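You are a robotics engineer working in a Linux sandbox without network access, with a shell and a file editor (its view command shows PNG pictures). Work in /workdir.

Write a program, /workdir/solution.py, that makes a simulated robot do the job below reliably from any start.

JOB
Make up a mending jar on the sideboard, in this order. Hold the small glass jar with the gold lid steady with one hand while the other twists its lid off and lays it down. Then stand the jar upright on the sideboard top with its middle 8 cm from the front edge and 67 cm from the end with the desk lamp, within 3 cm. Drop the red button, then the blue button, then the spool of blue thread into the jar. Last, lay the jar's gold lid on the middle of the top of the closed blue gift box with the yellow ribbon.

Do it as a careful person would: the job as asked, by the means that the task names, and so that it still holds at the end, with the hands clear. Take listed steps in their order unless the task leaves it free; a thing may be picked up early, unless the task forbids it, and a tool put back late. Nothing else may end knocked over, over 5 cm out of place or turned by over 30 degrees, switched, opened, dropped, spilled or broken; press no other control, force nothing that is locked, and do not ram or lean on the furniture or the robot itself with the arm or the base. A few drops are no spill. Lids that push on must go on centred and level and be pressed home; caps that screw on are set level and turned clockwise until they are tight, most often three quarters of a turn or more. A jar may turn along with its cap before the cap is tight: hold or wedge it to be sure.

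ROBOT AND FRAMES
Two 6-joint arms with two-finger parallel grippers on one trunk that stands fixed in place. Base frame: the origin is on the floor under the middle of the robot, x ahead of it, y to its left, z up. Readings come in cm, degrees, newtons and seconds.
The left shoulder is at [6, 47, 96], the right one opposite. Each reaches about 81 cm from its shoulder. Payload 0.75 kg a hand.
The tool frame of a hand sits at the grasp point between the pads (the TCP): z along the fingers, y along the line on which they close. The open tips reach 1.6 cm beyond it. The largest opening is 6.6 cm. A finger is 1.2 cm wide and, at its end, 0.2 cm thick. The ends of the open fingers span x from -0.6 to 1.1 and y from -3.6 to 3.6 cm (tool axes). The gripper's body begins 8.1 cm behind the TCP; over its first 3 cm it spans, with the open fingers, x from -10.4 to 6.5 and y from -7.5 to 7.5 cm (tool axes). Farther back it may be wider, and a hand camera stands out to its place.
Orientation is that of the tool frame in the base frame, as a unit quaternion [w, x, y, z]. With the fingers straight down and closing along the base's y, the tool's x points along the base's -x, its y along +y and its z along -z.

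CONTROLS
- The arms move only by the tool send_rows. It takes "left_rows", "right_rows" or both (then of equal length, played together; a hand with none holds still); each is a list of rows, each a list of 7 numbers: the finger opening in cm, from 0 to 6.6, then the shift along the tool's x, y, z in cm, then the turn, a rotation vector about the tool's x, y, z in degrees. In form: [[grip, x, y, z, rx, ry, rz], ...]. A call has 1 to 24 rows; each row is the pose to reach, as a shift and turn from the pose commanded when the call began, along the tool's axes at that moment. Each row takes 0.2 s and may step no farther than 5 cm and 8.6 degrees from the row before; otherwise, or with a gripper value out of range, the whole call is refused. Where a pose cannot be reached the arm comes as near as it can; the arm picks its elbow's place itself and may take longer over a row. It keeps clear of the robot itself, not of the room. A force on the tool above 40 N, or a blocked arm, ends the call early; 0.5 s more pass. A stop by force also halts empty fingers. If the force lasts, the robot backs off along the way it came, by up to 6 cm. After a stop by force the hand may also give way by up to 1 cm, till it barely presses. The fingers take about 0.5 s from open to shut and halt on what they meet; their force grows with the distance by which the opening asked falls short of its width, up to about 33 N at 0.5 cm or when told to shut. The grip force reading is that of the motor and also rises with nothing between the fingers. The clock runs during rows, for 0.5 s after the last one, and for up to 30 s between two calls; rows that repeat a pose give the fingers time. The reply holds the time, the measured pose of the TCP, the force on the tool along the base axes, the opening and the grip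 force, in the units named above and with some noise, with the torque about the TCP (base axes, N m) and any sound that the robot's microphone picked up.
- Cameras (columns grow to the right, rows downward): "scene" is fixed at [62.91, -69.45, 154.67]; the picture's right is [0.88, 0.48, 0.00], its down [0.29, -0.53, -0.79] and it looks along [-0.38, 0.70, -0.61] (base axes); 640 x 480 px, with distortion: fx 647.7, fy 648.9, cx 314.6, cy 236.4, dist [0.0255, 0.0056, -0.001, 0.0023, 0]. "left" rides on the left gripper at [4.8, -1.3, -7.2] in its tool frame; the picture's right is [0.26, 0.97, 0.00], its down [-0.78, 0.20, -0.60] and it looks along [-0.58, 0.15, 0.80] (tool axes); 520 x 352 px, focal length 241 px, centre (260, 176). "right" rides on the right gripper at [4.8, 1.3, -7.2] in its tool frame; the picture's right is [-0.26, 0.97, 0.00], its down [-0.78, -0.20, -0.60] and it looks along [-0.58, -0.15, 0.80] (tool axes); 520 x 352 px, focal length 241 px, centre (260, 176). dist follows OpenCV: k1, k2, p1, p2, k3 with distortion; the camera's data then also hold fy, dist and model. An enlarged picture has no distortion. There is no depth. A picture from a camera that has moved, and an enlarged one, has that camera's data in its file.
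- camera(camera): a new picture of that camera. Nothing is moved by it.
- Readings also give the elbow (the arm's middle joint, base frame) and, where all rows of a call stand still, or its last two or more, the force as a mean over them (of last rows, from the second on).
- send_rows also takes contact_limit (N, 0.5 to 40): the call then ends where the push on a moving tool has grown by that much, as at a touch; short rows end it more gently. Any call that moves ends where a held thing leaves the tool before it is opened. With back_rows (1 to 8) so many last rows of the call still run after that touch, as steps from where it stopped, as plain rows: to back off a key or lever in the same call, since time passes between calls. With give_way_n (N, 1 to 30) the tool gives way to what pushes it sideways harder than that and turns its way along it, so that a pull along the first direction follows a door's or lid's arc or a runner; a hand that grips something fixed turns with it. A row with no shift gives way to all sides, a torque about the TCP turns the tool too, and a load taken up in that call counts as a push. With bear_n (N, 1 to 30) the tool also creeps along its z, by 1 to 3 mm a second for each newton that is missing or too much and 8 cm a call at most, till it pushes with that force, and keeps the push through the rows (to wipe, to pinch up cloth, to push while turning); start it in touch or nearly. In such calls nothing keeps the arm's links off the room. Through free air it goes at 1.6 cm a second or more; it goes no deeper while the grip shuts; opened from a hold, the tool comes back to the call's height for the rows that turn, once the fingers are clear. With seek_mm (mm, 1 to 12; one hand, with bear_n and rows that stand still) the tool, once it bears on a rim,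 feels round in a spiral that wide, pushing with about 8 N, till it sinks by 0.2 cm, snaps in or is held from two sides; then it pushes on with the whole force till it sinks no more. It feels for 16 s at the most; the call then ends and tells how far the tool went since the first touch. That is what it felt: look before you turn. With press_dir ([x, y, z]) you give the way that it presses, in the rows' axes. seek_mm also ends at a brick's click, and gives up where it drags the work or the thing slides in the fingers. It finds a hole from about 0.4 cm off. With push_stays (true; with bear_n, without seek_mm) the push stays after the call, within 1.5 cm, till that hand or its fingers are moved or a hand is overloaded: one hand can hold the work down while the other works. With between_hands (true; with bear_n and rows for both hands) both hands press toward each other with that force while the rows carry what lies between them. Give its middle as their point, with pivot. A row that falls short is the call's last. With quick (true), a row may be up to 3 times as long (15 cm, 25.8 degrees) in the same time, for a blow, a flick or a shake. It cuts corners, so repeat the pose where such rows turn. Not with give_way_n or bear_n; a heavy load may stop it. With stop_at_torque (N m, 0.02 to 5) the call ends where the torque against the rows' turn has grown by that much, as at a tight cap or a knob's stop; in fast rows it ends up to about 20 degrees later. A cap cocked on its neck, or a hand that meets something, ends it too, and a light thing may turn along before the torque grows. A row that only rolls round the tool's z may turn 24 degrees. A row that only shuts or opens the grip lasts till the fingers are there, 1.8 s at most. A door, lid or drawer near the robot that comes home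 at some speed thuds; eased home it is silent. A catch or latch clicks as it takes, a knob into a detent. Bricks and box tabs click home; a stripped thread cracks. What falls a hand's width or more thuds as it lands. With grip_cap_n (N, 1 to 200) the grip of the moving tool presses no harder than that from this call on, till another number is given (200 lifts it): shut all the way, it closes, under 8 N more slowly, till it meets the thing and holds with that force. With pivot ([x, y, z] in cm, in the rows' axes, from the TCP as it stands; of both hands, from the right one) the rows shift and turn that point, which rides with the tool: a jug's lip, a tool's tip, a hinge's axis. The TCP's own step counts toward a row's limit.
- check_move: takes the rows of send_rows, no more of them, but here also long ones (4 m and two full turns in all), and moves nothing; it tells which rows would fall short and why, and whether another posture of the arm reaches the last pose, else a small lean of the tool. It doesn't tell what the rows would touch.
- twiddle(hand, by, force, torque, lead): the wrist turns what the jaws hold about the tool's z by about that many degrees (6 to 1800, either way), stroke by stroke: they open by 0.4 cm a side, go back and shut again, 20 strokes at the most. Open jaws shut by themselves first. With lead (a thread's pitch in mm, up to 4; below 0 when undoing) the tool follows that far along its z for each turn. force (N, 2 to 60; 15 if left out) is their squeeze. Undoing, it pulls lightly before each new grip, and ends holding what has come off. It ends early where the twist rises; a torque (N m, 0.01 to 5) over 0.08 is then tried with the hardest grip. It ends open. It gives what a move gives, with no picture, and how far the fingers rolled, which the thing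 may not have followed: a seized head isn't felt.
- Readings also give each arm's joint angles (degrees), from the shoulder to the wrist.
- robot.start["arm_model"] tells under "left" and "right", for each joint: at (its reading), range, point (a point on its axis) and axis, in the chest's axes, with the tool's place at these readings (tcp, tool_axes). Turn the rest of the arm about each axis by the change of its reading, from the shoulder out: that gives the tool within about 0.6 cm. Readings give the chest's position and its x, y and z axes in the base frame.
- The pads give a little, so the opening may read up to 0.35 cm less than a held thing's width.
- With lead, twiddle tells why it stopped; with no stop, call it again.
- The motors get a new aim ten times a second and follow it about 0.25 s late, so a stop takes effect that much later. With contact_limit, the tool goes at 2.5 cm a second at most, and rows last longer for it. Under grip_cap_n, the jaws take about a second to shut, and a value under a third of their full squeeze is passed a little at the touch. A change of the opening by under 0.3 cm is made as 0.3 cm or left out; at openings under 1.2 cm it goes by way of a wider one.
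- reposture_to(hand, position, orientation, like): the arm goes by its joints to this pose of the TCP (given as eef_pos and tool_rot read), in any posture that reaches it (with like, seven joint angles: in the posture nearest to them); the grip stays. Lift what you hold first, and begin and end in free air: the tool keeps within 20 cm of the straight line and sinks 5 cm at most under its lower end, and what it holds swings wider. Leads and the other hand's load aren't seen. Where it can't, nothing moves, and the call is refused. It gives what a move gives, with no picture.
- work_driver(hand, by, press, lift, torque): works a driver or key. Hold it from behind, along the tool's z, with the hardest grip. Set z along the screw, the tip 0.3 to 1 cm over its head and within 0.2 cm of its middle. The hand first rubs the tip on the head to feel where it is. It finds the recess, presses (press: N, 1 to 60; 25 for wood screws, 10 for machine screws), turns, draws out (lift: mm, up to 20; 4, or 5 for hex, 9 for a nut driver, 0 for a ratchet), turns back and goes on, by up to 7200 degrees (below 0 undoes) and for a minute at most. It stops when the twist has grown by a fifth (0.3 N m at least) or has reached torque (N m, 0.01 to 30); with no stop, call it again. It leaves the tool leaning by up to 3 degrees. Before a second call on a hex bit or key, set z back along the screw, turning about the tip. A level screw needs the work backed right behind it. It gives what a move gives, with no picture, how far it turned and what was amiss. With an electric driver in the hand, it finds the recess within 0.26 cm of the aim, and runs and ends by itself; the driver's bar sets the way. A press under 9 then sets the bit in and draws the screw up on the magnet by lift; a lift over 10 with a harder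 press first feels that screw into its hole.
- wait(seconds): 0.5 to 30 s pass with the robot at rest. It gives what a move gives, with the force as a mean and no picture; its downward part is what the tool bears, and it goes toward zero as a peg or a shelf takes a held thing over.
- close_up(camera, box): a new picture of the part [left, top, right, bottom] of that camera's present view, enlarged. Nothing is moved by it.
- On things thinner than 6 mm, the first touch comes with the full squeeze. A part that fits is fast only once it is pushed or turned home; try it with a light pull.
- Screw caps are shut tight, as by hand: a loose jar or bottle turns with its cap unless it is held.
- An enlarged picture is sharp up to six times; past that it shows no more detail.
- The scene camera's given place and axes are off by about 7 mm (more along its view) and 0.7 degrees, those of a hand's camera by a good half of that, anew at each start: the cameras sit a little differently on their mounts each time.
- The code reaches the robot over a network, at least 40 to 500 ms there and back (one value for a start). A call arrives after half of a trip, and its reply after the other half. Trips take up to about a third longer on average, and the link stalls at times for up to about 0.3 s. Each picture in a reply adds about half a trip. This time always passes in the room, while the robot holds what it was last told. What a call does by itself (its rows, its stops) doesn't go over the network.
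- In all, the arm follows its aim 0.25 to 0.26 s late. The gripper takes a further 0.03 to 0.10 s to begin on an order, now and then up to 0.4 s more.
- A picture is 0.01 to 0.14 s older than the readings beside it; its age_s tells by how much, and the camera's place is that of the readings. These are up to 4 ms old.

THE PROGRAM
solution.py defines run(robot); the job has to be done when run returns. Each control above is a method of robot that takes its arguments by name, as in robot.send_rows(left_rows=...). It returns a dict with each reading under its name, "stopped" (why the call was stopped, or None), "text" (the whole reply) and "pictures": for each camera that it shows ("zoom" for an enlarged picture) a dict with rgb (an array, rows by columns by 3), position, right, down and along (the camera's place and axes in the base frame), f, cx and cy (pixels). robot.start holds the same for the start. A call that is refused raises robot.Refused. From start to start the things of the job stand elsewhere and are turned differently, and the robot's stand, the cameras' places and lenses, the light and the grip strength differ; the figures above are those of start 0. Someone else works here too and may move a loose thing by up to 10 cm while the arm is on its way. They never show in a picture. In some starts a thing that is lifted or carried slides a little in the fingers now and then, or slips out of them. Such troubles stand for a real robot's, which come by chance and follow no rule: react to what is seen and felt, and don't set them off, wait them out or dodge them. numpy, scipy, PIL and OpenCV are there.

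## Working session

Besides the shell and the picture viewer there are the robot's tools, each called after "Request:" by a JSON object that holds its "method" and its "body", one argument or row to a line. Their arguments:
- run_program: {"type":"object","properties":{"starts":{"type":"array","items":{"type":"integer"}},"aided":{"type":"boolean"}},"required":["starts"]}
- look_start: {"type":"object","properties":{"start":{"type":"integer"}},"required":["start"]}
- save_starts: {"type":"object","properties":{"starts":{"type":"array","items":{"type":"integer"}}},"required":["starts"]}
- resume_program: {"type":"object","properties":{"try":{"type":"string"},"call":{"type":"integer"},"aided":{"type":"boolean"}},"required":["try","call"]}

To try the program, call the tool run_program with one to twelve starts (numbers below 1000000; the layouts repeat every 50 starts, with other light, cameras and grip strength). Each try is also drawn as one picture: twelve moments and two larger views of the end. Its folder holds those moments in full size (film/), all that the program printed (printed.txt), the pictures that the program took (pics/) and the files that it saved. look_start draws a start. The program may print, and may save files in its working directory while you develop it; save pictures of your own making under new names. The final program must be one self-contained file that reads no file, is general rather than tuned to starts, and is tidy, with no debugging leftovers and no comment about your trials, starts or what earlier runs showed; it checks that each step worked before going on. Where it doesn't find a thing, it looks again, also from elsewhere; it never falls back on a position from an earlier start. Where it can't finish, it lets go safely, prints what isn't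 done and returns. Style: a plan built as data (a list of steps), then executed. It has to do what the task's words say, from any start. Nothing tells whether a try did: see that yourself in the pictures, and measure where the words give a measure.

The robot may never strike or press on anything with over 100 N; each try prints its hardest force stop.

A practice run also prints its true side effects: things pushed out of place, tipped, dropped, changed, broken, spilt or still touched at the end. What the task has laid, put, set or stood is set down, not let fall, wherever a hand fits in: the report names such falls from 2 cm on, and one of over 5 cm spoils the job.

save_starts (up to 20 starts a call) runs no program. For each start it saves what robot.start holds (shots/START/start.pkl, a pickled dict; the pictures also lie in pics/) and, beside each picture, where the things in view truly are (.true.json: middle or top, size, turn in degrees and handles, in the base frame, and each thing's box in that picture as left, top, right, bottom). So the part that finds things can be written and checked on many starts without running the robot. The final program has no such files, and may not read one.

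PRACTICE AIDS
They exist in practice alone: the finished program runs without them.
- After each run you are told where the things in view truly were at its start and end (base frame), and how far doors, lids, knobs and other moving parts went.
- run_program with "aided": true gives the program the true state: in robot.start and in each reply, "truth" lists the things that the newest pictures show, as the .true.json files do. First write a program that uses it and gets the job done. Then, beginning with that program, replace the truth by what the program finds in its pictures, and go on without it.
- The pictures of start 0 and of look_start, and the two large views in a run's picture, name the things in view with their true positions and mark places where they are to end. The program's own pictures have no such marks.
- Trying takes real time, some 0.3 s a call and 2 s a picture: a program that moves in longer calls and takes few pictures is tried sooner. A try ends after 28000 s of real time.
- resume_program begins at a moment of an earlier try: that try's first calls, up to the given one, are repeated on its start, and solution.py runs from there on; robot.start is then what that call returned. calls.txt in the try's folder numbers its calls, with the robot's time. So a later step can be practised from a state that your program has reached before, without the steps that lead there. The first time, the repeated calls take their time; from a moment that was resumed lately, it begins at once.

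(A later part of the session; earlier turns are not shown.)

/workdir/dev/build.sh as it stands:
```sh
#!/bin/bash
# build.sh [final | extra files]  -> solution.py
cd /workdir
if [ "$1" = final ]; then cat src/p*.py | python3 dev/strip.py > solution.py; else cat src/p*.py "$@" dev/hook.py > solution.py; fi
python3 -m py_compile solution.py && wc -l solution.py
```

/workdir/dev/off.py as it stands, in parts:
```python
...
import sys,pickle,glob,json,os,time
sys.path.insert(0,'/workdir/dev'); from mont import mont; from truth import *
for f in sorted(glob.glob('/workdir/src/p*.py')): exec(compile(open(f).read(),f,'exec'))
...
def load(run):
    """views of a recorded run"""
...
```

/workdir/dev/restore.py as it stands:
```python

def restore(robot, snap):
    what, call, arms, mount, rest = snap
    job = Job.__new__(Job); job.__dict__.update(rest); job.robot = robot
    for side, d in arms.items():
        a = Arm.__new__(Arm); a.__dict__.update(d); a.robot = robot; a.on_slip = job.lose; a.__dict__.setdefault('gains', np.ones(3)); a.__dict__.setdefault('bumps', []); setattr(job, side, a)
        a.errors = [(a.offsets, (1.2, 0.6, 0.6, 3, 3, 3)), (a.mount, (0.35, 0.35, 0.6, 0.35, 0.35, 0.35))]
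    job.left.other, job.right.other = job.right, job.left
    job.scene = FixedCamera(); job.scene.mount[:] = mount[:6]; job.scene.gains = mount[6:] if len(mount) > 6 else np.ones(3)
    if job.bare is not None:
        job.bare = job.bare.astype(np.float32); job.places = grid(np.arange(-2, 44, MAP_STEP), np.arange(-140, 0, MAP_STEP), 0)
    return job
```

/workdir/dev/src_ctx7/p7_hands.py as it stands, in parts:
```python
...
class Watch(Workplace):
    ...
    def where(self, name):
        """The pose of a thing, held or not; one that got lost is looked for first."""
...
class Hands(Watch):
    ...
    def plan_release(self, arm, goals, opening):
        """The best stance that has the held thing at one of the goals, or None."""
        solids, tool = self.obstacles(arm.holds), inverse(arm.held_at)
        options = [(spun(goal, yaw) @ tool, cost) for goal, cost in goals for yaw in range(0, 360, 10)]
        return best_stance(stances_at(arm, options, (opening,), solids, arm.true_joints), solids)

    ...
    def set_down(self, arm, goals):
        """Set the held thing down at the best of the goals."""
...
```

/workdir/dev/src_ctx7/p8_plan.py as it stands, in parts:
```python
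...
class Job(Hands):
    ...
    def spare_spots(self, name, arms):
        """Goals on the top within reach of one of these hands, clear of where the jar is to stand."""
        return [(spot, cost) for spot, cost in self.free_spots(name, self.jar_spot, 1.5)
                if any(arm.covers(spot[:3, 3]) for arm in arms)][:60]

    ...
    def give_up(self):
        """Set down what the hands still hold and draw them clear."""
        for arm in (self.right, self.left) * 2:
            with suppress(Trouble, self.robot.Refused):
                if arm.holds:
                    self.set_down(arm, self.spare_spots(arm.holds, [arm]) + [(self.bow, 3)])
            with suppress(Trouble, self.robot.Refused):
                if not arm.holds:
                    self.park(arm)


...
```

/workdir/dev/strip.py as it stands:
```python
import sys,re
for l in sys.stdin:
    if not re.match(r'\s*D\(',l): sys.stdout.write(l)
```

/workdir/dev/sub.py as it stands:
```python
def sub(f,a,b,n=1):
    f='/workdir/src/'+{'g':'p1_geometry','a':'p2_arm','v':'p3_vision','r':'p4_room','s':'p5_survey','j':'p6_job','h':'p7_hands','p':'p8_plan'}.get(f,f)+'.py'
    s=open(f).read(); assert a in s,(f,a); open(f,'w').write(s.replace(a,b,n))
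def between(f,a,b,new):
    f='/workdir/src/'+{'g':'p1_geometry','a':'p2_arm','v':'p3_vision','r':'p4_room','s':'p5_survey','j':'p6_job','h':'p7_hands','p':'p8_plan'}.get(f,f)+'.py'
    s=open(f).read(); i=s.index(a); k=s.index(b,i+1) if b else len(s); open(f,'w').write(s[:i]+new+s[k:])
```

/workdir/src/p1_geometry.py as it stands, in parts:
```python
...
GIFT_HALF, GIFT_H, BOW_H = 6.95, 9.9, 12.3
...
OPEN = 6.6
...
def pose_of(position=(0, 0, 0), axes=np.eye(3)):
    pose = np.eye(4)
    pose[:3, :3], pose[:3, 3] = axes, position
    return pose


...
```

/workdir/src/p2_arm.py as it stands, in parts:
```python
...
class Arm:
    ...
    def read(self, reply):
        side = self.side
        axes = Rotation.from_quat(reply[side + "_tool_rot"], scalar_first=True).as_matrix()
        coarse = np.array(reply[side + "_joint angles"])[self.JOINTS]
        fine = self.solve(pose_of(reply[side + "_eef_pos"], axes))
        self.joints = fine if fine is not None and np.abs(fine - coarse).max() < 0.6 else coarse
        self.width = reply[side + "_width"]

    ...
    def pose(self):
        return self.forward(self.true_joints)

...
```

View /workdir/runs/045_start213/film.png

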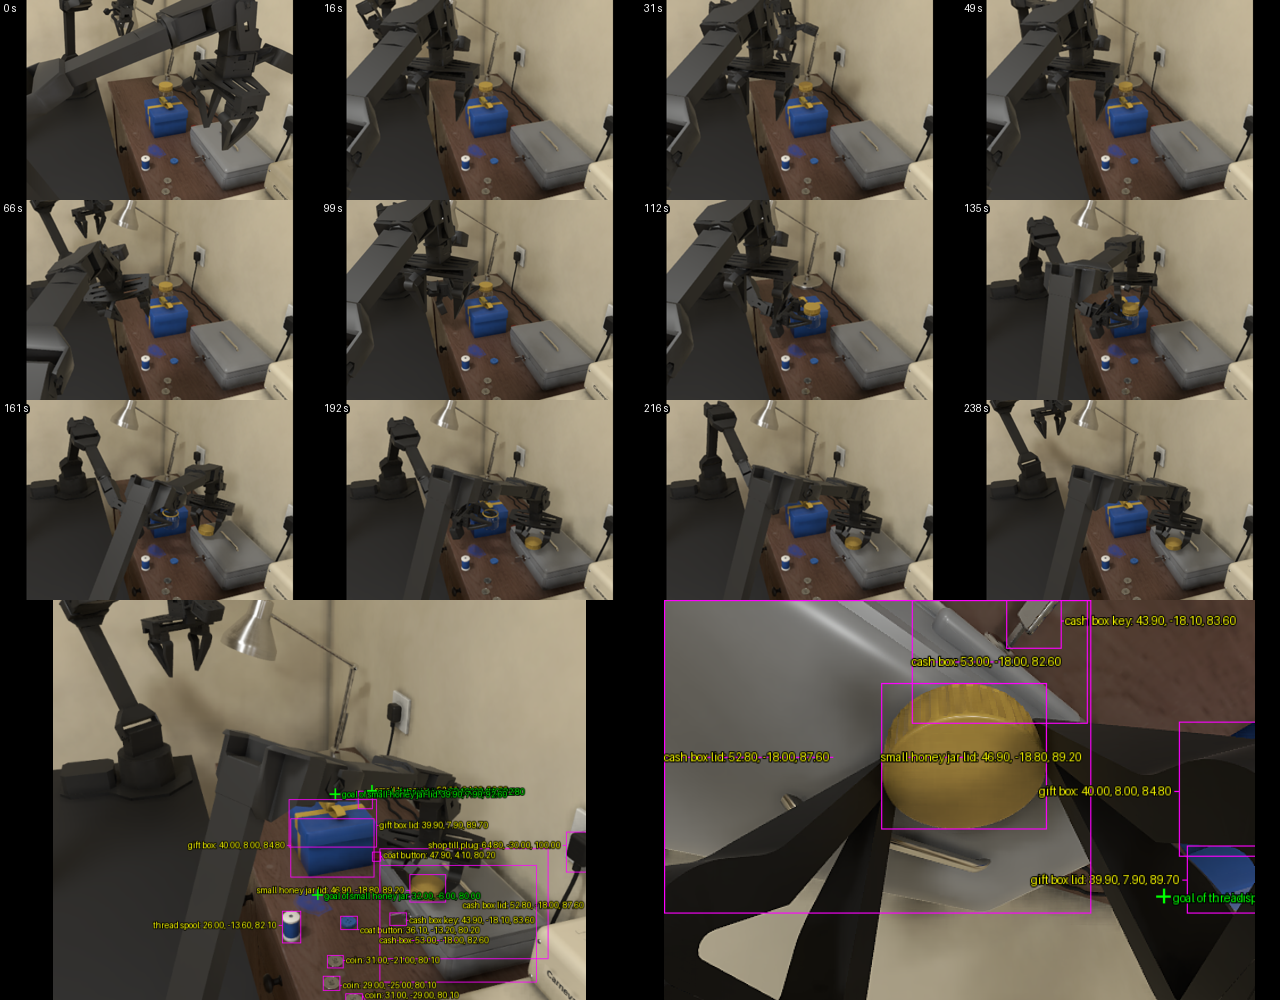

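```bash
cd /workdir; grep -v settle runs/045_start213/dbg.txt | sed 's/np.float64//g;s/array//g' | cut -c1-175 | grep "^grasp jar\|^grasp closed\|^width\|^{"; grep -h "^grasp jar" runs/04[04]_*/dbg.txt | sed 's/np.float64//g;s/array//g' | cut -c1-150 | head -12; tail -22 runs/045_start213/calls.txt | cut -c1-150
```

```text
{'gift box': (([39.67,  8.16, 80.  ]), (-0.1)), 'closed jar': (([39.64,  8.16, 92.23]), (0.0)), 'red button': (([50.83,  4.01, 80.  ]), (0.0)), 'spool': (([ 25.68, -13.48,  80
width 5.48 [ 0.01 -0.1   0.03]
grasp closed jar [ 0.04 -0.02 -0.  ] 0.7 0.9 [39.48  8.46 94.17] [([40.0, 8.1], 94.2, 1)]
grasp closed jar [ 0.01  0.   -0.01] 0.0 0.65 [ 35.35 -10.15  93.13] [([35.8, -10.5], 93.2, 0)]
grasp jar [-0.25 -0.01 -0.28] 0.9 0.43 [ 35.1  -10.24  92.6 ] [([35.3, -10.4], 92.9, 1)]
grasp jar [ 0.01 -0.01 -0.03] 0.2 0.42 [ 35.08 -10.19  92.54] [([35.3, -10.4], 92.9, 1)]
grasp jar [ 0.03 -0.01  0.17] 1.4 0.4 [ 35.22 -10.29  92.51] [([35.3, -10.4], 92.8, 1)]
grasp jar [ 0.01 -0.02 -0.06] 0.4 0.5 [ 35.19 -10.23  92.43] [([35.3, -10.4], 92.7, 1)]
grasp jar [ 0.01 -0.   -0.02] 0.1 0.52 [ 35.17 -10.2   92.39] [([35.3, -10.4], 92.7, 1)]
grasp jar [-0.  0.  0.] 0.0 0.55 [ 35.15 -10.22  92.36] [([35.3, -10.4], 92.6, 1)]
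grasp jar [ 0.13  0.03 -0.61] 2.8 0.73 [39.11  8.27 94.22] [([39.8, 7.9], 94.3, 1)]
grasp jar [ 0.17 -0.01 -0.09] 2.0 0.6 [ 35.06 -10.61  94.08] [([35.6, -10.6], 94.0, 2)]
grasp jar [-0.15  0.01  0.07] 1.3 0.78 [31.35 -6.16 81.82] [([31.7, -6.3], 81.8, 2)]
grasp jar [ 0.02 -0.03  0.14] 0.1 0.53 [ 40.22 -12.13  91.74] [([39.9, -11.8], 91.8, 0)]
grasp jar [ 0.04  0.   -0.02] 0.3 0.65 [37.25 -1.71 81.78] [([37.1, -1.5], 81.9, 1)]
grasp jar [ 0.2  -0.01 -0.07] 1.2 0.72 [ 39.81 -12.15  90.25] [([40.4, -12.2], 90.2, 1)]
grasp jar [ 0.04  0.   -0.03] 0.2 0.73 [36.85 -5.46 82.06] [([37.4, -5.4], 82.1, 2)]
grasp jar [ 0.27 -0.01 -0.2 ] 2.9 0.6 [36.17  0.39 93.58] [([36.4, 0.7], 93.7, 1)]
grasp jar [-0.12 -0.01  0.14] 0.9 0.7 [36.82 -1.25 81.79] [([36.9, -1.3], 81.9, 3)]
grasp jar [ 0.2   0.04 -0.14] 1.7 0.7 [35.71 -9.02 93.25] [([35.8, -8.4], 93.3, 1)]
grasp jar [-0.07 -0.02  0.07] 0.5 0.7 [32.24  3.01 82.09] [([32.1, 3.5], 82.2, 2)]
grasp jar [-0.03 -0.   -0.1 ] 1.0 0.58 [ 38.27 -10.01  90.33] [([37.9, -10.1], 90.3, 1)]
grasp jar [-0.02  0.   -0.08] 0.5 0.75 [38.25 -9.93 90.14] [([37.9, -10.1], 90.1, 1)]
117 208.5 s send_rows
118 209.7 s send_rows
119 213.2 s send_rows
120 214.1 s send_rows
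121 214.9 s send_rows
122 215.9 s wait
123 216.0 s camera
124 216.2 s camera
125 217.8 s send_rows
126 219.0 s send_rows
127 219.8 s send_rows
128 221.8 s send_rows
129 223.0 s send_rows
130 224.1 s wait
131 224.2 s camera
132 225.7 s send_rows
133 226.8 s wait
134 226.9 s camera
135 232.4 s send_rows
136 234.6 s send_rows
137 236.8 s send_rows
138 238.2 s send_rows
```

```bash
cd /workdir; cat > /tmp/e.py <<'E'
import sys; sys.path.insert(0,'/workdir/dev')
from sub import *
sub('p','''                    self.set_down(arm, self.spare_spots(arm.holds, [arm]) + [(self.bow, 3)])
''','''                    beside_bow = [(self.where("gift box") @ pose_of((-4, y, GIFT_H)), 3) for y in (-3, 0, 3)]
                    self.set_down(arm, self.spare_spots(arm.holds, [arm]) + beside_bow)
''')
E
python3 /tmp/e.py; cat > /tmp/t.py <<'E'
exec(open('/workdir/dev/off.py').read())
for run in ['045_start213','044_start200','044_start202','044_start227','044_start223','044_start209']:
    sn=pickle.load(open(f'/workdir/runs/{run}/snaps.pkl','rb'));job=restore(None,[s for s in sn if s[0].startswith('stand') or s[0].startswith('lay the lid down')][-1])
    goals=[(job.where("gift box") @ pose_of((-4, y, GIFT_H)), 3) for y in (-3, 0, 3)]
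    st=job.plan_release(job.left,job.spare_spots('jar',[job.left])+goals,OPEN)
    print(run,job.left.holds,st and (st.pose[:3,3],st.room,st.cost,st.way_out))
E
python3 /tmp/t.py; cat dev/resume.sh; cat dev/x_stop.py
```

```text
045_start213 jar None
044_start200 jar (array([44.74, 10.42, 92.24]), np.float64(1.1695853018719564), np.float64(3.466970756784376), array([-0.93, -0.35,  0.08]))
044_start202 jar None
044_start227 jar (array([45.33, 14.52, 92.24]), np.float64(1.166643901724432), np.float64(3.9733359408526496), array([-0.94, -0.33,  0.09]))
044_start223 jar (array([41.02, 15.99, 92.18]), np.float64(1.0564100680162736), np.float64(4.018984314808195), array([-0.93,  0.34,  0.1 ]))
044_start209 jar None
#!/bin/bash
# resume.sh run call -> solution.py that goes on from the snapshot taken at that call
cd /workdir
python3 - "$1" "$2" <<'P'
import sys,pickle,zlib,base64
snap=[s for s in pickle.load(open(f'runs/{sys.argv[1]}/snaps.pkl','rb')) if s[1]==int(sys.argv[2])][0]
blob=base64.b64encode(zlib.compress(pickle.dumps(snap))).decode()
open('dev/_res.py','w').write(open('dev/restore.py').read()+f"""
CALL0 = {snap[1]}
def run(robot):
    import pickle,zlib,base64
    snap = pickle.loads(zlib.decompress(base64.b64decode('{blob}')))
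    execute(restore(robot, snap), PLAN[[p[0] for p in PLAN].index(snap[0]):])
""")
P
dev/build.sh dev/_res.py $3
PLAN = PLAN[:4]
```

```bash
cd /workdir; sed -i 's/goals=\[(job.where("gift box") @ pose_of((-4, y, GIFT_H)), 3) for y in (-3, 0, 3)\]/goals=[(job.where("gift box") @ pose_of((x, y, GIFT_H)), 3) for x in (-4,4) for y in (-4, 4)]/' /tmp/t.py; python3 /tmp/t.py
```

```text
045_start213 jar (array([43.79, 12.39, 92.44]), np.float64(0.40496279263530255), np.float64(4.0128878217501205), array([0.64, 0.76, 0.07]))
044_start200 jar (array([44.63, 17.72, 92.24]), np.float64(1.342853143342074), np.float64(3.4693093344677814), array([-0.94,  0.33,  0.08]))
044_start202 jar (array([44.26, 17.26, 92.27]), np.float64(0.21629427505827437), np.float64(3.968054281269849), array([0.64, 0.76, 0.09]))
044_start227 jar (array([45.49, 22.  , 92.24]), np.float64(1.2191775303286516), np.float64(3.5456001614514197), array([-0.76,  0.64,  0.09]))
044_start223 jar (array([41.01,  8.61, 92.18]), np.float64(1.3729941486485913), np.float64(3.9952780009334505), array([-0.86, -0.49,  0.1 ]))
044_start209 jar (array([35.96, 22.19, 92.18]), np.float64(0.6349753101796122), np.float64(4.017164579699252), array([-0.64,  0.76,  0.11]))
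```

```bash
cd /workdir; cat > /tmp/e.py <<'E'
import sys; sys.path.insert(0,'/workdir/dev')
from sub import *
sub('p','''                    beside_bow = [(self.where("gift box") @ pose_of((-4, y, GIFT_H)), 3) for y in (-3, 0, 3)]
                    self.set_down(arm, self.spare_spots(arm.holds, [arm]) + beside_bow)
''','''                    box = self.where("gift box")
                    beside_bow = [(box @ pose_of((x, y, GIFT_H)), 3) for x, y in product((-4, 4), repeat=2)]
                    self.set_down(arm, self.spare_spots(arm.holds, [arm]) + beside_bow)
''')
E
python3 /tmp/e.py; dev/build.sh
```

```text
2043 solution.py
```

Request:
{"method": "run_program", "body": {
  "starts": [213,221,201,203,205,207,208,216,219,222],
  "aided": true
}}

```text
start 213: the program ran to its end; ended at 417 s after 276 calls; force stops 1, the hardest at 40 N; side effects: none; picture: runs/046_start213/film.png
truly, at the start (base frame, cm): small honey jar middle [40.0, 8.0, 95.5], turned -90.0 degrees; sideboard top top [44.8, -9.0, 80.0], turned -90.0 degrees; coat button middle [51.2, 3.9, 80.2], turned -180.0 degrees; jar small top [40.0, 8.0, 92.7], turned -90.0 degrees; coat button middle [36.1, -13.2, 80.2], turned 41.0 degrees; thread spool middle [26.0, -13.6, 82.1], turned 66.0 degrees; small honey jar lid middle [40.0, 8.0, 98.2], turned -90.0 degrees; gift box lid middle [40.0, 8.0, 89.7], turned -90.0 degrees; twenty pence till key middle [36.0, -45.8, 93.4], slid to -0.0 (shut 0.0, open 0.4); fifty pence till key middle [36.0, -51.4, 93.4], slid to -0.0 (shut 0.0, open 0.4); one pound fifty till key middle [36.0, -57.0, 93.4], slid to -0.0 (shut 0.0, open 0.4); clear till key middle [36.0, -62.6, 93.4], slid to -0.0 (shut 0.0, open 0.4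); cash till key middle [36.0, -68.2, 93.4], slid to -0.0 (shut 0.0, open 0.4); shop till middle [43.0, -57.0, 90.2], turned -90.0 degrees; till drawer middle [37.6, -57.0, 83.2], slid to 0.0 (shut 0.0, open 15.0); gift box middle [40.0, 8.0, 84.8], turned -90.0 degrees
truly, at the end (base frame, cm): small honey jar middle [31.8, -6.1, 83.2], turned -100.0 degrees; sideboard top top [44.8, -9.0, 80.0], turned -90.0 degrees; coat button middle [31.9, -5.7, 80.6], turned 163.0 degrees; jar small top [31.8, -6.1, 80.4], turned -100.0 degrees; coat button middle [32.1, -5.2, 81.1], turned 40.0 degrees; thread spool middle [31.3, -6.1, 83.5], turned 85.0 degrees; small honey jar lid middle [40.2, 8.3, 92.9], turned -130.0 degrees; gift box lid middle [40.0, 8.0, 89.7], turned -90.0 degrees; twenty pence till key middle [36.0, -45.8, 93.4], slid to -0.0 (shut 0.0, open 0.4); fifty pence till key middle [36.0, -51.4, 93.4], slid to -0.0 (shut 0.0, open 0.4); coin middle [29.0, -33.0, 80.1], turned -90.0 degrees; coin middle [29.0, -25.0, 80.1], turned -90.0 degrees; coin middle [31.0, -29.0, 80.1], turned -90.0 degrees; coin middle [31.0, -21.0, 80.1], turned -90.0 degrees; desk lamp middle [44.0, 50.9, 102.8], turned -100.0 degrees; cash box key middle [43.9, -18.1, 83.6], turned to 0.0 degrees (shut 0.0, open 90.0)
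truly, parts that move: twenty pence till key slides from 0 (shut) to 4 (open) mm: -0 at the start, -0 to -0 on the way, -0 at the end; fifty pence till key slides from 0 (shut) to 4 (open) mm: -0 at the start, -0 to -0 on the way, -0 at the end; one pound fifty till key slides from 0 (shut) to 4 (open) mm: -0 at the start, -0 to -0 on the way, -0 at the end; clear till key slides from 0 (shut) to 4 (open) mm: -0 at the start, -0 to -0 on the way, -0 at the end; cash till key slides from 0 (shut) to 4 (open) mm: -0 at the start, -0 to -0 on the way, -0 at the end; till drawer slides from 0 (shut) to 150 (open) mm: 0 at the start, 0 to 0 on the way, 0 at the end; cash box key turns from 0 (shut) to 90 (open) degrees: 0 at the start, 0 to 0 on the way, 0 at the end; cash box lid turns from 0 (shut) to 105 (open) degrees: -0 at the start, -0 to -0 on the way, -0 at the end
drop the red button into the jar: the left hand was stopped on its way

start 221: the program ran to its end; ended at 402 s after 279 calls; force stops 0; side effects: none; picture: runs/046_start221/film.png
truly, at the start (base frame, cm): small honey jar middle [45.0, 13.0, 95.5], turned -90.0 degrees; sideboard top top [49.8, -4.0, 80.0], turned -90.0 degrees; coat button middle [30.1, 1.3, 80.2], turned -7.0 degrees; jar small top [45.0, 13.0, 92.7], turned -90.0 degrees; coat button middle [45.3, -13.6, 80.2], turned -94.0 degrees; thread spool middle [43.2, -7.5, 82.1], turned 174.0 degrees; small honey jar lid middle [45.0, 13.0, 98.2], turned -90.0 degrees; gift box lid middle [45.0, 13.0, 89.7], turned -90.0 degrees; fifty pence till key middle [41.0, -46.4, 93.4], slid to -0.0 (shut 0.0, open 0.4); one pound fifty till key middle [41.0, -52.0, 93.4], slid to -0.0 (shut 0.0, open 0.4);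 twenty pence till key middle [41.0, -40.8, 93.4], slid to -0.0 (shut 0.0, open 0.4); clear till key middle [41.0, -57.6, 93.4], slid to -0.0 (shut 0.0, open 0.4); cash till key middle [41.0, -63.2, 93.4], slid to -0.0 (shut 0.0, open 0.4); shop till middle [48.0, -52.0, 90.2], turned -90.0 degrees; till drawer middle [42.6, -52.0, 83.2], slid to 0.0 (shut 0.0, open 15.0); gift box middle [45.0, 13.0, 84.8], turned -90.0 degrees
truly, at the end (base frame, cm): small honey jar middle [37.0, -1.1, 83.2], turned -101.0 degrees; sideboard top top [49.8, -4.0, 80.0], turned -90.0 degrees; coat button middle [37.0, -1.3, 80.6], turned -7.0 degrees; jar small top [37.0, -1.1, 80.4], turned -101.0 degrees; coat button middle [36.6, -2.0, 81.1], turned -74.0 degrees; thread spool middle [36.8, -1.0, 83.5], turned 176.0 degrees; small honey jar lid middle [45.1, 12.8, 92.9], turned 61.0 degrees; gift box lid middle [45.0, 12.9, 89.7], turned -90.0 degrees; twenty pence till key middle [41.0, -40.8, 93.4], slid to -0.0 (shut 0.0, open 0.4); fifty pence till key middle [41.0, -46.4, 93.4], slid to -0.0 (shut 0.0, open 0.4); one pound fifty till key middle [41.0, -52.0, 93.4], slid to -0.0 (shut 0.0, open 0.4); coin middle [34.0, -28.0, 80.1], turned -90.0 degrees; coin middle [36.0, -24.0, 80.1], turned -90.0 degrees; coin middle [34.0, -20.0, 80.1], turned -90.0 degrees; coin middle [36.0, -16.0, 80.1], turned -90.0 degrees
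truly, parts that move: fifty pence till key slides from 0 (shut) to 4 (open) mm: -0 at the start, -0 to -0 on the way, -0 at the end; one pound fifty till key slides from 0 (shut) to 4 (open) mm: -0 at the start, -0 to -0 on the way, -0 at the end; twenty pence till key slides from 0 (shut) to 4 (open) mm: -0 at the start, -0 to -0 on the way, -0 at the end; clear till key slides from 0 (shut) to 4 (open) mm: -0 at the start, -0 to -0 on the way, -0 at the end; cash till key slides from 0 (shut) to 4 (open) mm: -0 at the start, -0 to -0 on the way, -0 at the end; till drawer slides from 0 (shut) to 150 (open) mm: 0 at the start, 0 to 0 on the way, 0 at the end; desk lamp switch slides from 0 (shut) to 2 (open) mm: -0 at the start, -0 to -0 on the way, -0 at the end; cash box key turns from 0 (shut) to 90 (open) degrees: 0 at the start, 0 to 0 on the way, 0 at the end

start 201: the program ran to its end; ended at 504 s after 327 calls; force stops 0; side effects: none; picture: runs/046_start201/film.png
truly, at the start (base frame, cm): small honey jar middle [45.0, 13.0, 95.5], turned -90.0 degrees; sideboard top top [49.8, -4.0, 80.0], turned -90.0 degrees; coat button middle [30.5, 1.2, 80.2], turned 31.0 degrees; jar small top [45.0, 13.0, 92.7], turned -90.0 degrees; coat button middle [45.9, 0.6, 80.2], turned -23.0 degrees; thread spool middle [42.6, -16.1, 82.1], turned 51.0 degrees; small honey jar lid middle [45.0, 13.0, 98.2], turned -90.0 degrees; gift box lid middle [45.0, 13.0, 89.7], turned -90.0 degrees; coin middle [36.0, -16.0, 80.1], turned -90.0 degrees; gift box middle [45.0, 13.0, 84.8], turned -90.0 degrees; coin middle [34.0, -20.0, 80.1], turned -90.0 degrees; cash box key middle [48.9, -13.1, 83.6], turned to 0.0 degrees (shut 0.0, open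 90.0); coin middle [36.0, -24.0, 80.1], turned -90.0 degrees; twenty pence till key middle [41.0, -40.8, 93.4], slid to -0.0 (shut 0.0, open 0.4); coin middle [34.0, -28.0, 80.1], turned -90.0 degrees; cash box lid middle [57.8, -13.0, 87.6], turned to -0.0 degrees (shut 0.0, open 105.0)
truly, at the end (base frame, cm): small honey jar middle [37.0, -1.2, 83.2], turned -100.0 degrees; sideboard top top [49.8, -4.0, 80.0], turned -90.0 degrees; coat button middle [37.3, -1.2, 80.6], turned 50.0 degrees; jar small top [37.0, -1.2, 80.4], turned -100.0 degrees; coat button middle [37.5, -0.5, 81.1], turned -34.0 degrees; thread spool middle [37.2, -0.7, 83.5], turned 77.0 degrees; small honey jar lid middle [45.2, 12.8, 92.9], turned 158.0 degrees; gift box lid middle [45.2, 12.9, 89.7], turned -90.0 degrees; twenty pence till key middle [41.0, -40.8, 93.4], slid to -0.0 (shut 0.0, open 0.4); fifty pence till key middle [41.0, -46.4, 93.4], slid to -0.0 (shut 0.0, open 0.4); one pound fifty till key middle [41.0, -52.0, 93.4], slid to -0.0 (shut 0.0, open 0.4); coin middle [34.0, -28.0, 80.1], turned -90.0 degrees; clear till key middle [41.0, -57.6, 93.4], slid to -0.0 (shut 0.0, open 0.4); coin middle [36.0, -24.0, 80.1], turned -90.0 degrees; coin middle [34.0, -20.0, 80.1], turned -90.0 degrees; coin middle [36.0, -16.0, 80.1], turned -90.0 degrees
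truly, parts that move: cash box key turns from 0 (shut) to 90 (open) degrees: 0 at the start, 0 to 0 on the way, 0 at the end; twenty pence till key slides from 0 (shut) to 4 (open) mm: -0 at the start, -0 to -0 on the way, -0 at the end; cash box lid turns from 0 (shut) to 105 (open) degrees: -0 at the start, -0 to -0 on the way, -0 at the end; fifty pence till key slides from 0 (shut) to 4 (open) mm: -0 at the start, -0 to -0 on the way, -0 at the end; one pound fifty till key slides from 0 (shut) to 4 (open) mm: -0 at the start, -0 to -0 on the way, -0 at the end; clear till key slides from 0 (shut) to 4 (open) mm: -0 at the start, -0 to -0 on the way, -0 at the end; top sideboard drawer slides from 0 (shut) to 308 (open) mm: 0 at the start, 0 to 0 on the way, 0 at the end; till drawer slides from 0 (shut) to 150 (open) mm: 0 at the start, 0 to 0 on the way, 0 at the end

start 203: the simulator could not run this start; take another

start 205: the program ran to its end; ended at 499 s after 290 calls; force stops 0; side effects: none; picture: runs/046_start205/film.png
truly, at the start (base frame, cm): small honey jar middle [45.0, 3.0, 95.5], turned -90.0 degrees; sideboard top top [49.8, -14.0, 80.0], turned -90.0 degrees; coat button middle [46.5, -10.9, 80.2], turned 71.0 degrees; jar small top [45.0, 3.0, 92.7], turned -90.0 degrees; coat button middle [30.8, -15.4, 80.2], turned 48.0 degrees; thread spool middle [44.2, -20.3, 82.1], turned 78.0 degrees; small honey jar lid middle [45.0, 3.0, 98.2], turned -90.0 degrees; gift box lid middle [45.0, 3.0, 89.7], turned -90.0 degrees; gift box middle [45.0, 3.0, 84.8], turned -90.0 degrees; coin middle [36.0, -26.0, 80.1], turned -90.0 degrees; coin middle [34.0, -30.0, 80.1], turned -90.0 degrees; cash box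 key middle [48.9, -23.1, 83.6], turned to 0.0 degrees (shut 0.0, open 90.0); coin middle [36.0, -34.0, 80.1], turned -90.0 degrees; cash box lid middle [57.7, -23.0, 87.6], turned to -0.0 degrees (shut 0.0, open 105.0)
truly, at the end (base frame, cm): small honey jar middle [37.2, -10.9, 83.2], turned -107.0 degrees; sideboard top top [49.8, -14.0, 80.0], turned -90.0 degrees; coat button middle [37.3, -11.0, 80.6], turned 62.0 degrees; jar small top [37.2, -10.9, 80.4], turned -107.0 degrees; coat button middle [37.0, -10.7, 81.1], turned 51.0 degrees; thread spool middle [36.8, -10.5, 83.5], turned 107.0 degrees; small honey jar lid middle [45.3, 3.0, 92.9], turned 130.0 degrees; gift box lid middle [45.0, 3.0, 89.7], turned -90.0 degrees; twenty pence till key middle [41.0, -50.8, 93.4], slid to -0.0 (shut 0.0, open 0.4); coin middle [34.0, -30.0, 80.1], turned -90.0 degrees; coin middle [34.0, -38.0, 80.1], turned -90.0 degrees; coin middle [36.0, -34.0, 80.1], turned -90.0 degrees; coin middle [36.0, -26.0, 80.1], turned -90.0 degrees
truly, parts that move: cash box key turns from 0 (shut) to 90 (open) degrees: 0 at the start, 0 to 0 on the way, 0 at the end; cash box lid turns from 0 (shut) to 105 (open) degrees: -0 at the start, -0 to -0 on the way, -0 at the end; twenty pence till key slides from 0 (shut) to 4 (open) mm: -0 at the start, -0 to -0 on the way, -0 at the end; fifty pence till key slides from 0 (shut) to 4 (open) mm: -0 at the start, -0 to -0 on the way, -0 at the end; one pound fifty till key slides from 0 (shut) to 4 (open) mm: -0 at the start, -0 to -0 on the way, -0 at the end; desk lamp switch slides from 0 (shut) to 2 (open) mm: -0 at the start, -0 to -0 on the way, -0 at the end; top sideboard drawer slides from 0 (shut) to 308 (open) mm: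 0 at the start, 0 to 0 on the way, 0 at the end

start 207: the program ran to its end; ended at 444 s after 321 calls; force stops 0; side effects: none; picture: runs/046_start207/film.png
truly, at the start (base frame, cm): small honey jar middle [45.0, 8.0, 95.5], turned -90.0 degrees; sideboard top top [49.8, -9.0, 80.0], turned -90.0 degrees; coat button middle [42.1, -16.7, 80.2], turned -170.0 degrees; jar small top [45.0, 8.0, 92.7], turned -90.0 degrees; coat button middle [43.4, -5.4, 80.2], turned 123.0 degrees; thread spool middle [39.5, -21.8, 82.1], turned -18.0 degrees; small honey jar lid middle [45.0, 8.0, 98.2], turned -90.0 degrees; gift box lid middle [45.0, 8.0, 89.7], turned -90.0 degrees; gift box middle [45.0, 8.0, 84.8], turned -90.0 degrees; coin middle [36.0, -21.0, 80.1], turned -90.0 degrees; coin middle [34.0, -25.0, 80.1], turned -90.0 degrees; cash box key middle [48.9, -18.1, 83.6], turned to 0.0 degrees (shut 0.0, open 90.0); coin middle [36.0, -29.0, 80.1], turned -90.0 degrees; cash box lid middle [57.8, -18.0, 87.6], turned to -0.0 degrees (shut 0.0, open 105.0); coin middle [34.0, -33.0, 80.1], turned -90.0 degrees; twenty pence till key middle [41.0, -45.8, 93.4], slid to -0.0 (shut 0.0, open 0.4)
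truly, at the end (base frame, cm): small honey jar middle [37.1, -5.8, 83.2], turned -124.0 degrees; sideboard top top [49.8, -9.0, 80.0], turned -90.0 degrees; coat button middle [37.1, -5.8, 80.6], turned -159.0 degrees; jar small top [37.1, -5.8, 80.4], turned -124.0 degrees; coat button middle [37.7, -6.5, 81.1], turned 110.0 degrees; thread spool middle [37.5, -6.2, 83.5], turned -18.0 degrees; small honey jar lid middle [45.2, 8.1, 92.9], turned 126.0 degrees; gift box lid middle [45.1, 7.9, 89.7], turned -90.0 degrees; twenty pence till key middle [41.0, -45.8, 93.4], slid to -0.0 (shut 0.0, open 0.4); fifty pence till key middle [41.0, -51.4, 93.4], slid to -0.0 (shut 0.0, open 0.4); coin middle [34.0, -33.0, 80.1], turned -90.0 degrees; coin middle [34.0, -25.0, 80.1], turned -90.0 degrees; coin middle [36.0, -29.0, 80.1], turned -90.0 degrees; coin middle [36.0, -21.0, 80.1], turned -90.0 degrees
truly, parts that move: cash box key turns from 0 (shut) to 90 (open) degrees: 0 at the start, 0 to 0 on the way, 0 at the end; cash box lid turns from 0 (shut) to 105 (open) degrees: -0 at the start, -0 to -0 on the way, -0 at the end; twenty pence till key slides from 0 (shut) to 4 (open) mm: -0 at the start, -0 to -0 on the way, -0 at the end; fifty pence till key slides from 0 (shut) to 4 (open) mm: -0 at the start, -0 to -0 on the way, -0 at the end; one pound fifty till key slides from 0 (shut) to 4 (open) mm: -0 at the start, -0 to -0 on the way, -0 at the end; clear till key slides from 0 (shut) to 4 (open) mm: -0 at the start, -0 to -0 on the way, -0 at the end; top sideboard drawer slides from 0 (shut) to 308 (open) mm: 0 at the start, 0 to 0 on the way, 0 at the end
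hold the jar steady: the closed jar has slid in the fingers

start 208: the program ran to its end; ended at 498 s after 292 calls; force stops 0; side effects: none; picture: runs/046_start208/film.png
truly, at the start (base frame, cm): small honey jar middle [40.0, 13.0, 95.5], turned -90.0 degrees; sideboard top top [44.8, -4.0, 80.0], turned -90.0 degrees; coat button middle [37.4, 1.1, 80.2], turned -92.0 degrees; jar small top [40.0, 13.0, 92.7], turned -90.0 degrees; coat button middle [36.7, -20.4, 80.2], turned -135.0 degrees; thread spool middle [39.0, -8.7, 82.1], turned -64.0 degrees; small honey jar lid middle [40.0, 13.0, 98.2], turned -90.0 degrees; gift box lid middle [40.0, 13.0, 89.7], turned -90.0 degrees; fifty pence till key middle [36.0, -46.4, 93.4], slid to -0.0 (shut 0.0, open 0.4); one pound fifty till key middle [36.0, -52.0, 93.4], slid to -0.0 (shut 0.0, open 0.4); twenty pence till key middle [36.0, -40.8, 93.4], slid to -0.0 (shut 0.0, open 0.4); clear till key middle [36.0, -57.6, 93.4], slid to -0.0 (shut 0.0, open 0.4); cash till key middle [36.0, -63.2, 93.4], slid to -0.0 (shut 0.0, open 0.4); shop till middle [43.0, -52.0, 90.2], turned -90.0 degrees; till drawer middle [37.6, -52.0, 83.2], slid to 0.0 (shut 0.0, open 15.0); gift box middle [40.0, 13.0, 84.8], turned -90.0 degrees
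truly, at the end (base frame, cm): small honey jar middle [32.0, -1.0, 83.2], turned -111.0 degrees; sideboard top top [44.8, -4.0, 80.0], turned -90.0 degrees; coat button middle [32.1, -1.1, 80.6], turned -128.0 degrees; jar small top [32.0, -1.0, 80.4], turned -111.0 degrees; coat button middle [32.1, -0.6, 81.1], turned -58.0 degrees; thread spool middle [32.1, -0.5, 83.5], turned -2.0 degrees; small honey jar lid middle [40.1, 13.3, 92.9], turned 49.0 degrees; gift box lid middle [40.0, 13.1, 89.7], turned -90.0 degrees; twenty pence till key middle [36.0, -40.8, 93.4], slid to -0.0 (shut 0.0, open 0.4); fifty pence till key middle [36.0, -46.4, 93.4], slid to -0.0 (shut 0.0, open 0.4); one pound fifty till key middle [36.0, -52.0, 93.4], slid to -0.0 (shut 0.0, open 0.4); coin middle [29.0, -28.0, 80.1], turned -90.0 degrees; coin middle [31.0, -24.0, 80.1], turned -90.0 degrees; coin middle [29.0, -20.0, 80.1], turned -90.0 degrees; coin middle [31.0, -16.0, 80.1], turned -90.0 degrees; till drawer middle [37.6, -52.0, 83.2], slid to 0.0 (shut 0.0, open 15.0)
truly, parts that move: fifty pence till key slides from 0 (shut) to 4 (open) mm: -0 at the start, -0 to -0 on the way, -0 at the end; one pound fifty till key slides from 0 (shut) to 4 (open) mm: -0 at the start, -0 to -0 on the way, -0 at the end; twenty pence till key slides from 0 (shut) to 4 (open) mm: -0 at the start, -0 to -0 on the way, -0 at the end; clear till key slides from 0 (shut) to 4 (open) mm: -0 at the start, -0 to -0 on the way, -0 at the end; cash till key slides from 0 (shut) to 4 (open) mm: -0 at the start, -0 to -0 on the way, -0 at the end; till drawer slides from 0 (shut) to 150 (open) mm: 0 at the start, 0 to 0 on the way, 0 at the end; cash box key turns from 0 (shut) to 90 (open)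 degrees: 0 at the start, 0 to 0 on the way, 0 at the end; cash box lid turns from 0 (shut) to 105 (open) degrees: -0 at the start, -0 to -0 on the way, -0 at the end

start 216: the program ran to its end; ended at 476 s after 335 calls; force stops 0; side effects: none; picture: runs/046_start216/film.png
truly, at the start (base frame, cm): small honey jar middle [45.0, 18.0, 95.5], turned -90.0 degrees; sideboard top top [49.8, 1.0, 80.0], turned -90.0 degrees; coat button middle [43.9, 7.2, 80.2], turned -96.0 degrees; jar small top [45.0, 18.0, 92.7], turned -90.0 degrees; coat button middle [41.9, -12.7, 80.2], turned 46.0 degrees; thread spool middle [38.1, -4.6, 82.1], turned 45.0 degrees; small honey jar lid middle [45.0, 18.0, 98.2], turned -90.0 degrees; gift box lid middle [45.0, 18.0, 89.7], turned -90.0 degrees; one pound fifty till key middle [41.0, -47.0, 93.4], slid to -0.0 (shut 0.0, open 0.4); clear till key middle [41.0, -52.6, 93.4], slid to -0.0 (shut 0.0, open 0.4); fifty pence till key middle [41.0, -41.4, 93.4], slid to -0.0 (shut 0.0, open 0.4); cash till key middle [41.0, -58.2, 93.4], slid to -0.0 (shut 0.0, open 0.4); twenty pence till key middle [41.0, -35.8, 93.4], slid to -0.0 (shut 0.0, open 0.4); shop till middle [48.0, -47.0, 90.2], turned -90.0 degrees; till drawer middle [42.6, -47.0, 83.2], slid to 0.0 (shut 0.0, open 15.0); gift box middle [45.0, 18.0, 84.8], turned -90.0 degrees
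truly, at the end (base frame, cm): small honey jar middle [36.8, 3.8, 83.2], turned -110.0 degrees; sideboard top top [49.8, 1.0, 80.0], turned -90.0 degrees; coat button middle [37.0, 4.1, 80.6], turned -95.0 degrees; jar small top [36.8, 3.8, 80.4], turned -110.0 degrees; coat button middle [37.3, 4.3, 81.1], turned 56.0 degrees; thread spool middle [37.0, 4.2, 83.5], turned 92.0 degrees; small honey jar lid middle [45.2, 17.8, 92.9], turned 81.0 degrees; gift box lid middle [45.1, 17.9, 89.7], turned -90.0 degrees; twenty pence till key middle [41.0, -35.8, 93.4], slid to -0.0 (shut 0.0, open 0.4); fifty pence till key middle [41.0, -41.4, 93.4], slid to -0.0 (shut 0.0, open 0.4); one pound fifty till key middle [41.0, -47.0, 93.4], slid to -0.0 (shut 0.0, open 0.4); clear till key middle [41.0, -52.6, 93.4], slid to -0.0 (shut 0.0, open 0.4); coin middle [34.0, -23.0, 80.1], turned -90.0 degrees; coin middle [36.0, -19.0, 80.1], turned -90.0 degrees; coin middle [34.0, -15.0, 80.1], turned -90.0 degrees; till drawer middle [42.6, -47.0, 83.2], slid to 0.0 (shut 0.0, open 15.0)
truly, parts that move: one pound fifty till key slides from 0 (shut) to 4 (open) mm: -0 at the start, -0 to -0 on the way, -0 at the end; clear till key slides from 0 (shut) to 4 (open) mm: -0 at the start, -0 to -0 on the way, -0 at the end; fifty pence till key slides from 0 (shut) to 4 (open) mm: -0 at the start, -0 to -0 on the way, -0 at the end; cash till key slides from 0 (shut) to 4 (open) mm: -0 at the start, -0 to -0 on the way, -0 at the end; twenty pence till key slides from 0 (shut) to 4 (open) mm: -0 at the start, -0 to -0 on the way, -0 at the end; till drawer slides from 0 (shut) to 150 (open) mm: 0 at the start, 0 to 0 on the way, 0 at the end; desk lamp switch slides from 0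 (shut) to 2 (open) mm: -0 at the start, -0 to -0 on the way, -0 at the end; cash box key turns from 0 (shut) to 90 (open) degrees: 0 at the start, 0 to 0 on the way, 0 at the end
drop the blue button into the jar: the spool has been moved

start 219: the program ran to its end; ended at 639 s after 333 calls; force stops 0; side effects: none; picture: runs/046_start219/film.png
truly, at the start (base frame, cm): small honey jar middle [50.0, 13.0, 95.5], turned -90.0 degrees; sideboard top top [54.8, -4.0, 80.0], turned -90.0 degrees; coat button middle [46.9, -12.3, 80.2], turned 89.0 degrees; jar small top [50.0, 13.0, 92.7], turned -90.0 degrees; coat button middle [49.5, -0.1, 80.2], turned 13.0 degrees; thread spool middle [35.4, 0.7, 82.1], turned 30.0 degrees; small honey jar lid middle [50.0, 13.0, 98.2], turned -90.0 degrees; gift box lid middle [50.0, 13.0, 89.7], turned -90.0 degrees; fifty pence till key middle [46.0, -46.4, 93.4], slid to -0.0 (shut 0.0, open 0.4); one pound fifty till key middle [46.0, -52.0, 93.4], slid to -0.0 (shut 0.0, open 0.4); twenty pence till key middle [46.0, -40.8, 93.4], slid to -0.0 (shut 0.0, open 0.4); clear till key middle [46.0, -57.6, 93.4], slid to -0.0 (shut 0.0, open 0.4); cash till key middle [46.0, -63.2, 93.4], slid to -0.0 (shut 0.0, open 0.4); shop till middle [53.0, -52.0, 90.2], turned -90.0 degrees; till drawer middle [47.6, -52.0, 83.2], slid to 0.0 (shut 0.0, open 15.0); gift box middle [50.0, 13.0, 84.8], turned -90.0 degrees
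truly, at the end (base frame, cm): small honey jar middle [42.0, -1.9, 83.2], turned -80.0 degrees; sideboard top top [54.8, -4.0, 80.0], turned -90.0 degrees; coat button middle [42.0, -1.7, 80.6], turned 99.0 degrees; jar small top [42.0, -1.9, 80.4], turned -80.0 degrees; coat button middle [42.1, -2.9, 81.1], turned 13.0 degrees; thread spool middle [42.4, -2.2, 83.5], turned 39.0 degrees; small honey jar lid middle [50.1, 12.9, 92.9], turned 61.0 degrees; gift box lid middle [50.0, 13.0, 89.7], turned -90.0 degrees; twenty pence till key middle [46.0, -40.8, 93.4], slid to -0.0 (shut 0.0, open 0.4); fifty pence till key middle [46.0, -46.4, 93.4], slid to -0.0 (shut 0.0, open 0.4); one pound fifty till key middle [46.0, -52.0, 93.4], slid to -0.0 (shut 0.0, open 0.4); coin middle [39.0, -28.0, 80.1], turned -90.0 degrees; coin middle [39.0, -20.0, 80.1], turned -90.0 degrees; coin middle [41.0, -24.0, 80.1], turned -90.0 degrees
truly, parts that move: fifty pence till key slides from 0 (shut) to 4 (open) mm: -0 at the start, -0 to -0 on the way, -0 at the end; one pound fifty till key slides from 0 (shut) to 4 (open) mm: -0 at the start, -0 to -0 on the way, -0 at the end; twenty pence till key slides from 0 (shut) to 4 (open) mm: -0 at the start, -0 to -0 on the way, -0 at the end; clear till key slides from 0 (shut) to 4 (open) mm: -0 at the start, -0 to -0 on the way, -0 at the end; cash till key slides from 0 (shut) to 4 (open) mm: -0 at the start, -0 to -0 on the way, -0 at the end; till drawer slides from 0 (shut) to 150 (open) mm: 0 at the start, 0 to 0 on the way, 0 at the end; desk lamp switch slides from 0 (shut) to 2 (open) mm: -0 at the start, -0 to -0 on the way, -0 at the end; cash box key turns from 0 (shut) to 90 (open) degrees: 0 at the start, 0 to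 0 on the way, 0 at the end

start 222: the program ran to its end; ended at 498 s after 313 calls; force stops 0; side effects: none; picture: runs/046_start222/film.png
truly, at the start (base frame, cm): small honey jar middle [40.0, 18.0, 95.5], turned -90.0 degrees; coat button middle [52.0, 9.6, 80.2], turned -116.0 degrees; jar small top [40.0, 18.0, 92.7], turned -90.0 degrees; coat button middle [35.3, -5.8, 80.2], turned -117.0 degrees; thread spool middle [26.4, -9.3, 82.1], turned -169.0 degrees; small honey jar lid middle [40.0, 18.0, 98.2], turned -90.0 degrees; gift box lid middle [40.0, 18.0, 89.7], turned -90.0 degrees; one pound fifty till key middle [36.0, -47.0, 93.4], slid to -0.0 (shut 0.0, open 0.4); clear till key middle [36.0, -52.6, 93.4], slid to -0.0 (shut 0.0, open 0.4); fifty pence till key middle [36.0, -41.4, 93.4], slid to -0.0 (shut 0.0, open 0.4); cash till key middle [36.0, -58.2, 93.4], slid to -0.0 (shut 0.0, open 0.4); twenty pence till key middle [36.0, -35.8, 93.4], slid to -0.0 (shut 0.0, open 0.4); shop till middle [43.0, -47.0, 90.2], turned -90.0 degrees; till drawer middle [37.6, -47.0, 83.2], slid to 0.0 (shut 0.0, open 15.0); gift box middle [40.0, 18.0, 84.8], turned -90.0 degrees; coin middle [29.0, -23.0, 80.1], turned -90.0 degrees
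truly, at the end (base frame, cm): small honey jar middle [32.0, 3.8, 83.2], turned -116.0 degrees; sideboard top top [44.8, 1.0, 80.0], turned -90.0 degrees; coat button middle [32.1, 3.9, 80.6], turned -146.0 degrees; jar small top [32.0, 3.8, 80.4], turned -116.0 degrees; coat button middle [32.1, 3.0, 81.1], turned -106.0 degrees; thread spool middle [32.1, 3.2, 83.5], turned -160.0 degrees; small honey jar lid middle [40.1, 17.8, 92.9], turned 54.0 degrees; gift box lid middle [40.1, 17.9, 89.7], turned -90.0 degrees; twenty pence till key middle [36.0, -35.8, 93.4], slid to -0.0 (shut 0.0, open 0.4); fifty pence till key middle [36.0, -41.4, 93.4], slid to -0.0 (shut 0.0, open 0.4); one pound fifty till key middle [36.0, -47.0, 93.4], slid to -0.0 (shut 0.0, open 0.4); clear till key middle [36.0, -52.6, 93.4], slid to -0.0 (shut 0.0, open 0.4); coin middle [29.0, -23.0, 80.1], turned -90.0 degrees; cash till key middle [36.0, -58.2, 93.4], slid to -0.0 (shut 0.0, open 0.4); coin middle [31.0, -19.0, 80.1], turned -90.0 degrees; till drawer middle [37.6, -47.0, 83.2], slid to 0.0 (shut 0.0, open 15.0)
truly, parts that move: one pound fifty till key slides from 0 (shut) to 4 (open) mm: -0 at the start, -0 to -0 on the way, -0 at the end; clear till key slides from 0 (shut) to 4 (open) mm: -0 at the start, -0 to -0 on the way, -0 at the end; fifty pence till key slides from 0 (shut) to 4 (open) mm: -0 at the start, -0 to -0 on the way, -0 at the end; cash till key slides from 0 (shut) to 4 (open) mm: -0 at the start, -0 to -0 on the way, -0 at the end; twenty pence till key slides from 0 (shut) to 4 (open) mm: -0 at the start, -0 to -0 on the way, -0 at the end; till drawer slides from 0 (shut) to 150 (open) mm: 0 at the start, 0 to 0 on the way, 0 at the end; desk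 lamp switch slides from 0 (shut) to 2 (open) mm: -0 at the start, -0 to -0 on the way, -0 at the end; cash box key turns from 0 (shut) to 90 (open) degrees: 0 at the start, 0 to 0 on the way, 0 at the end
```

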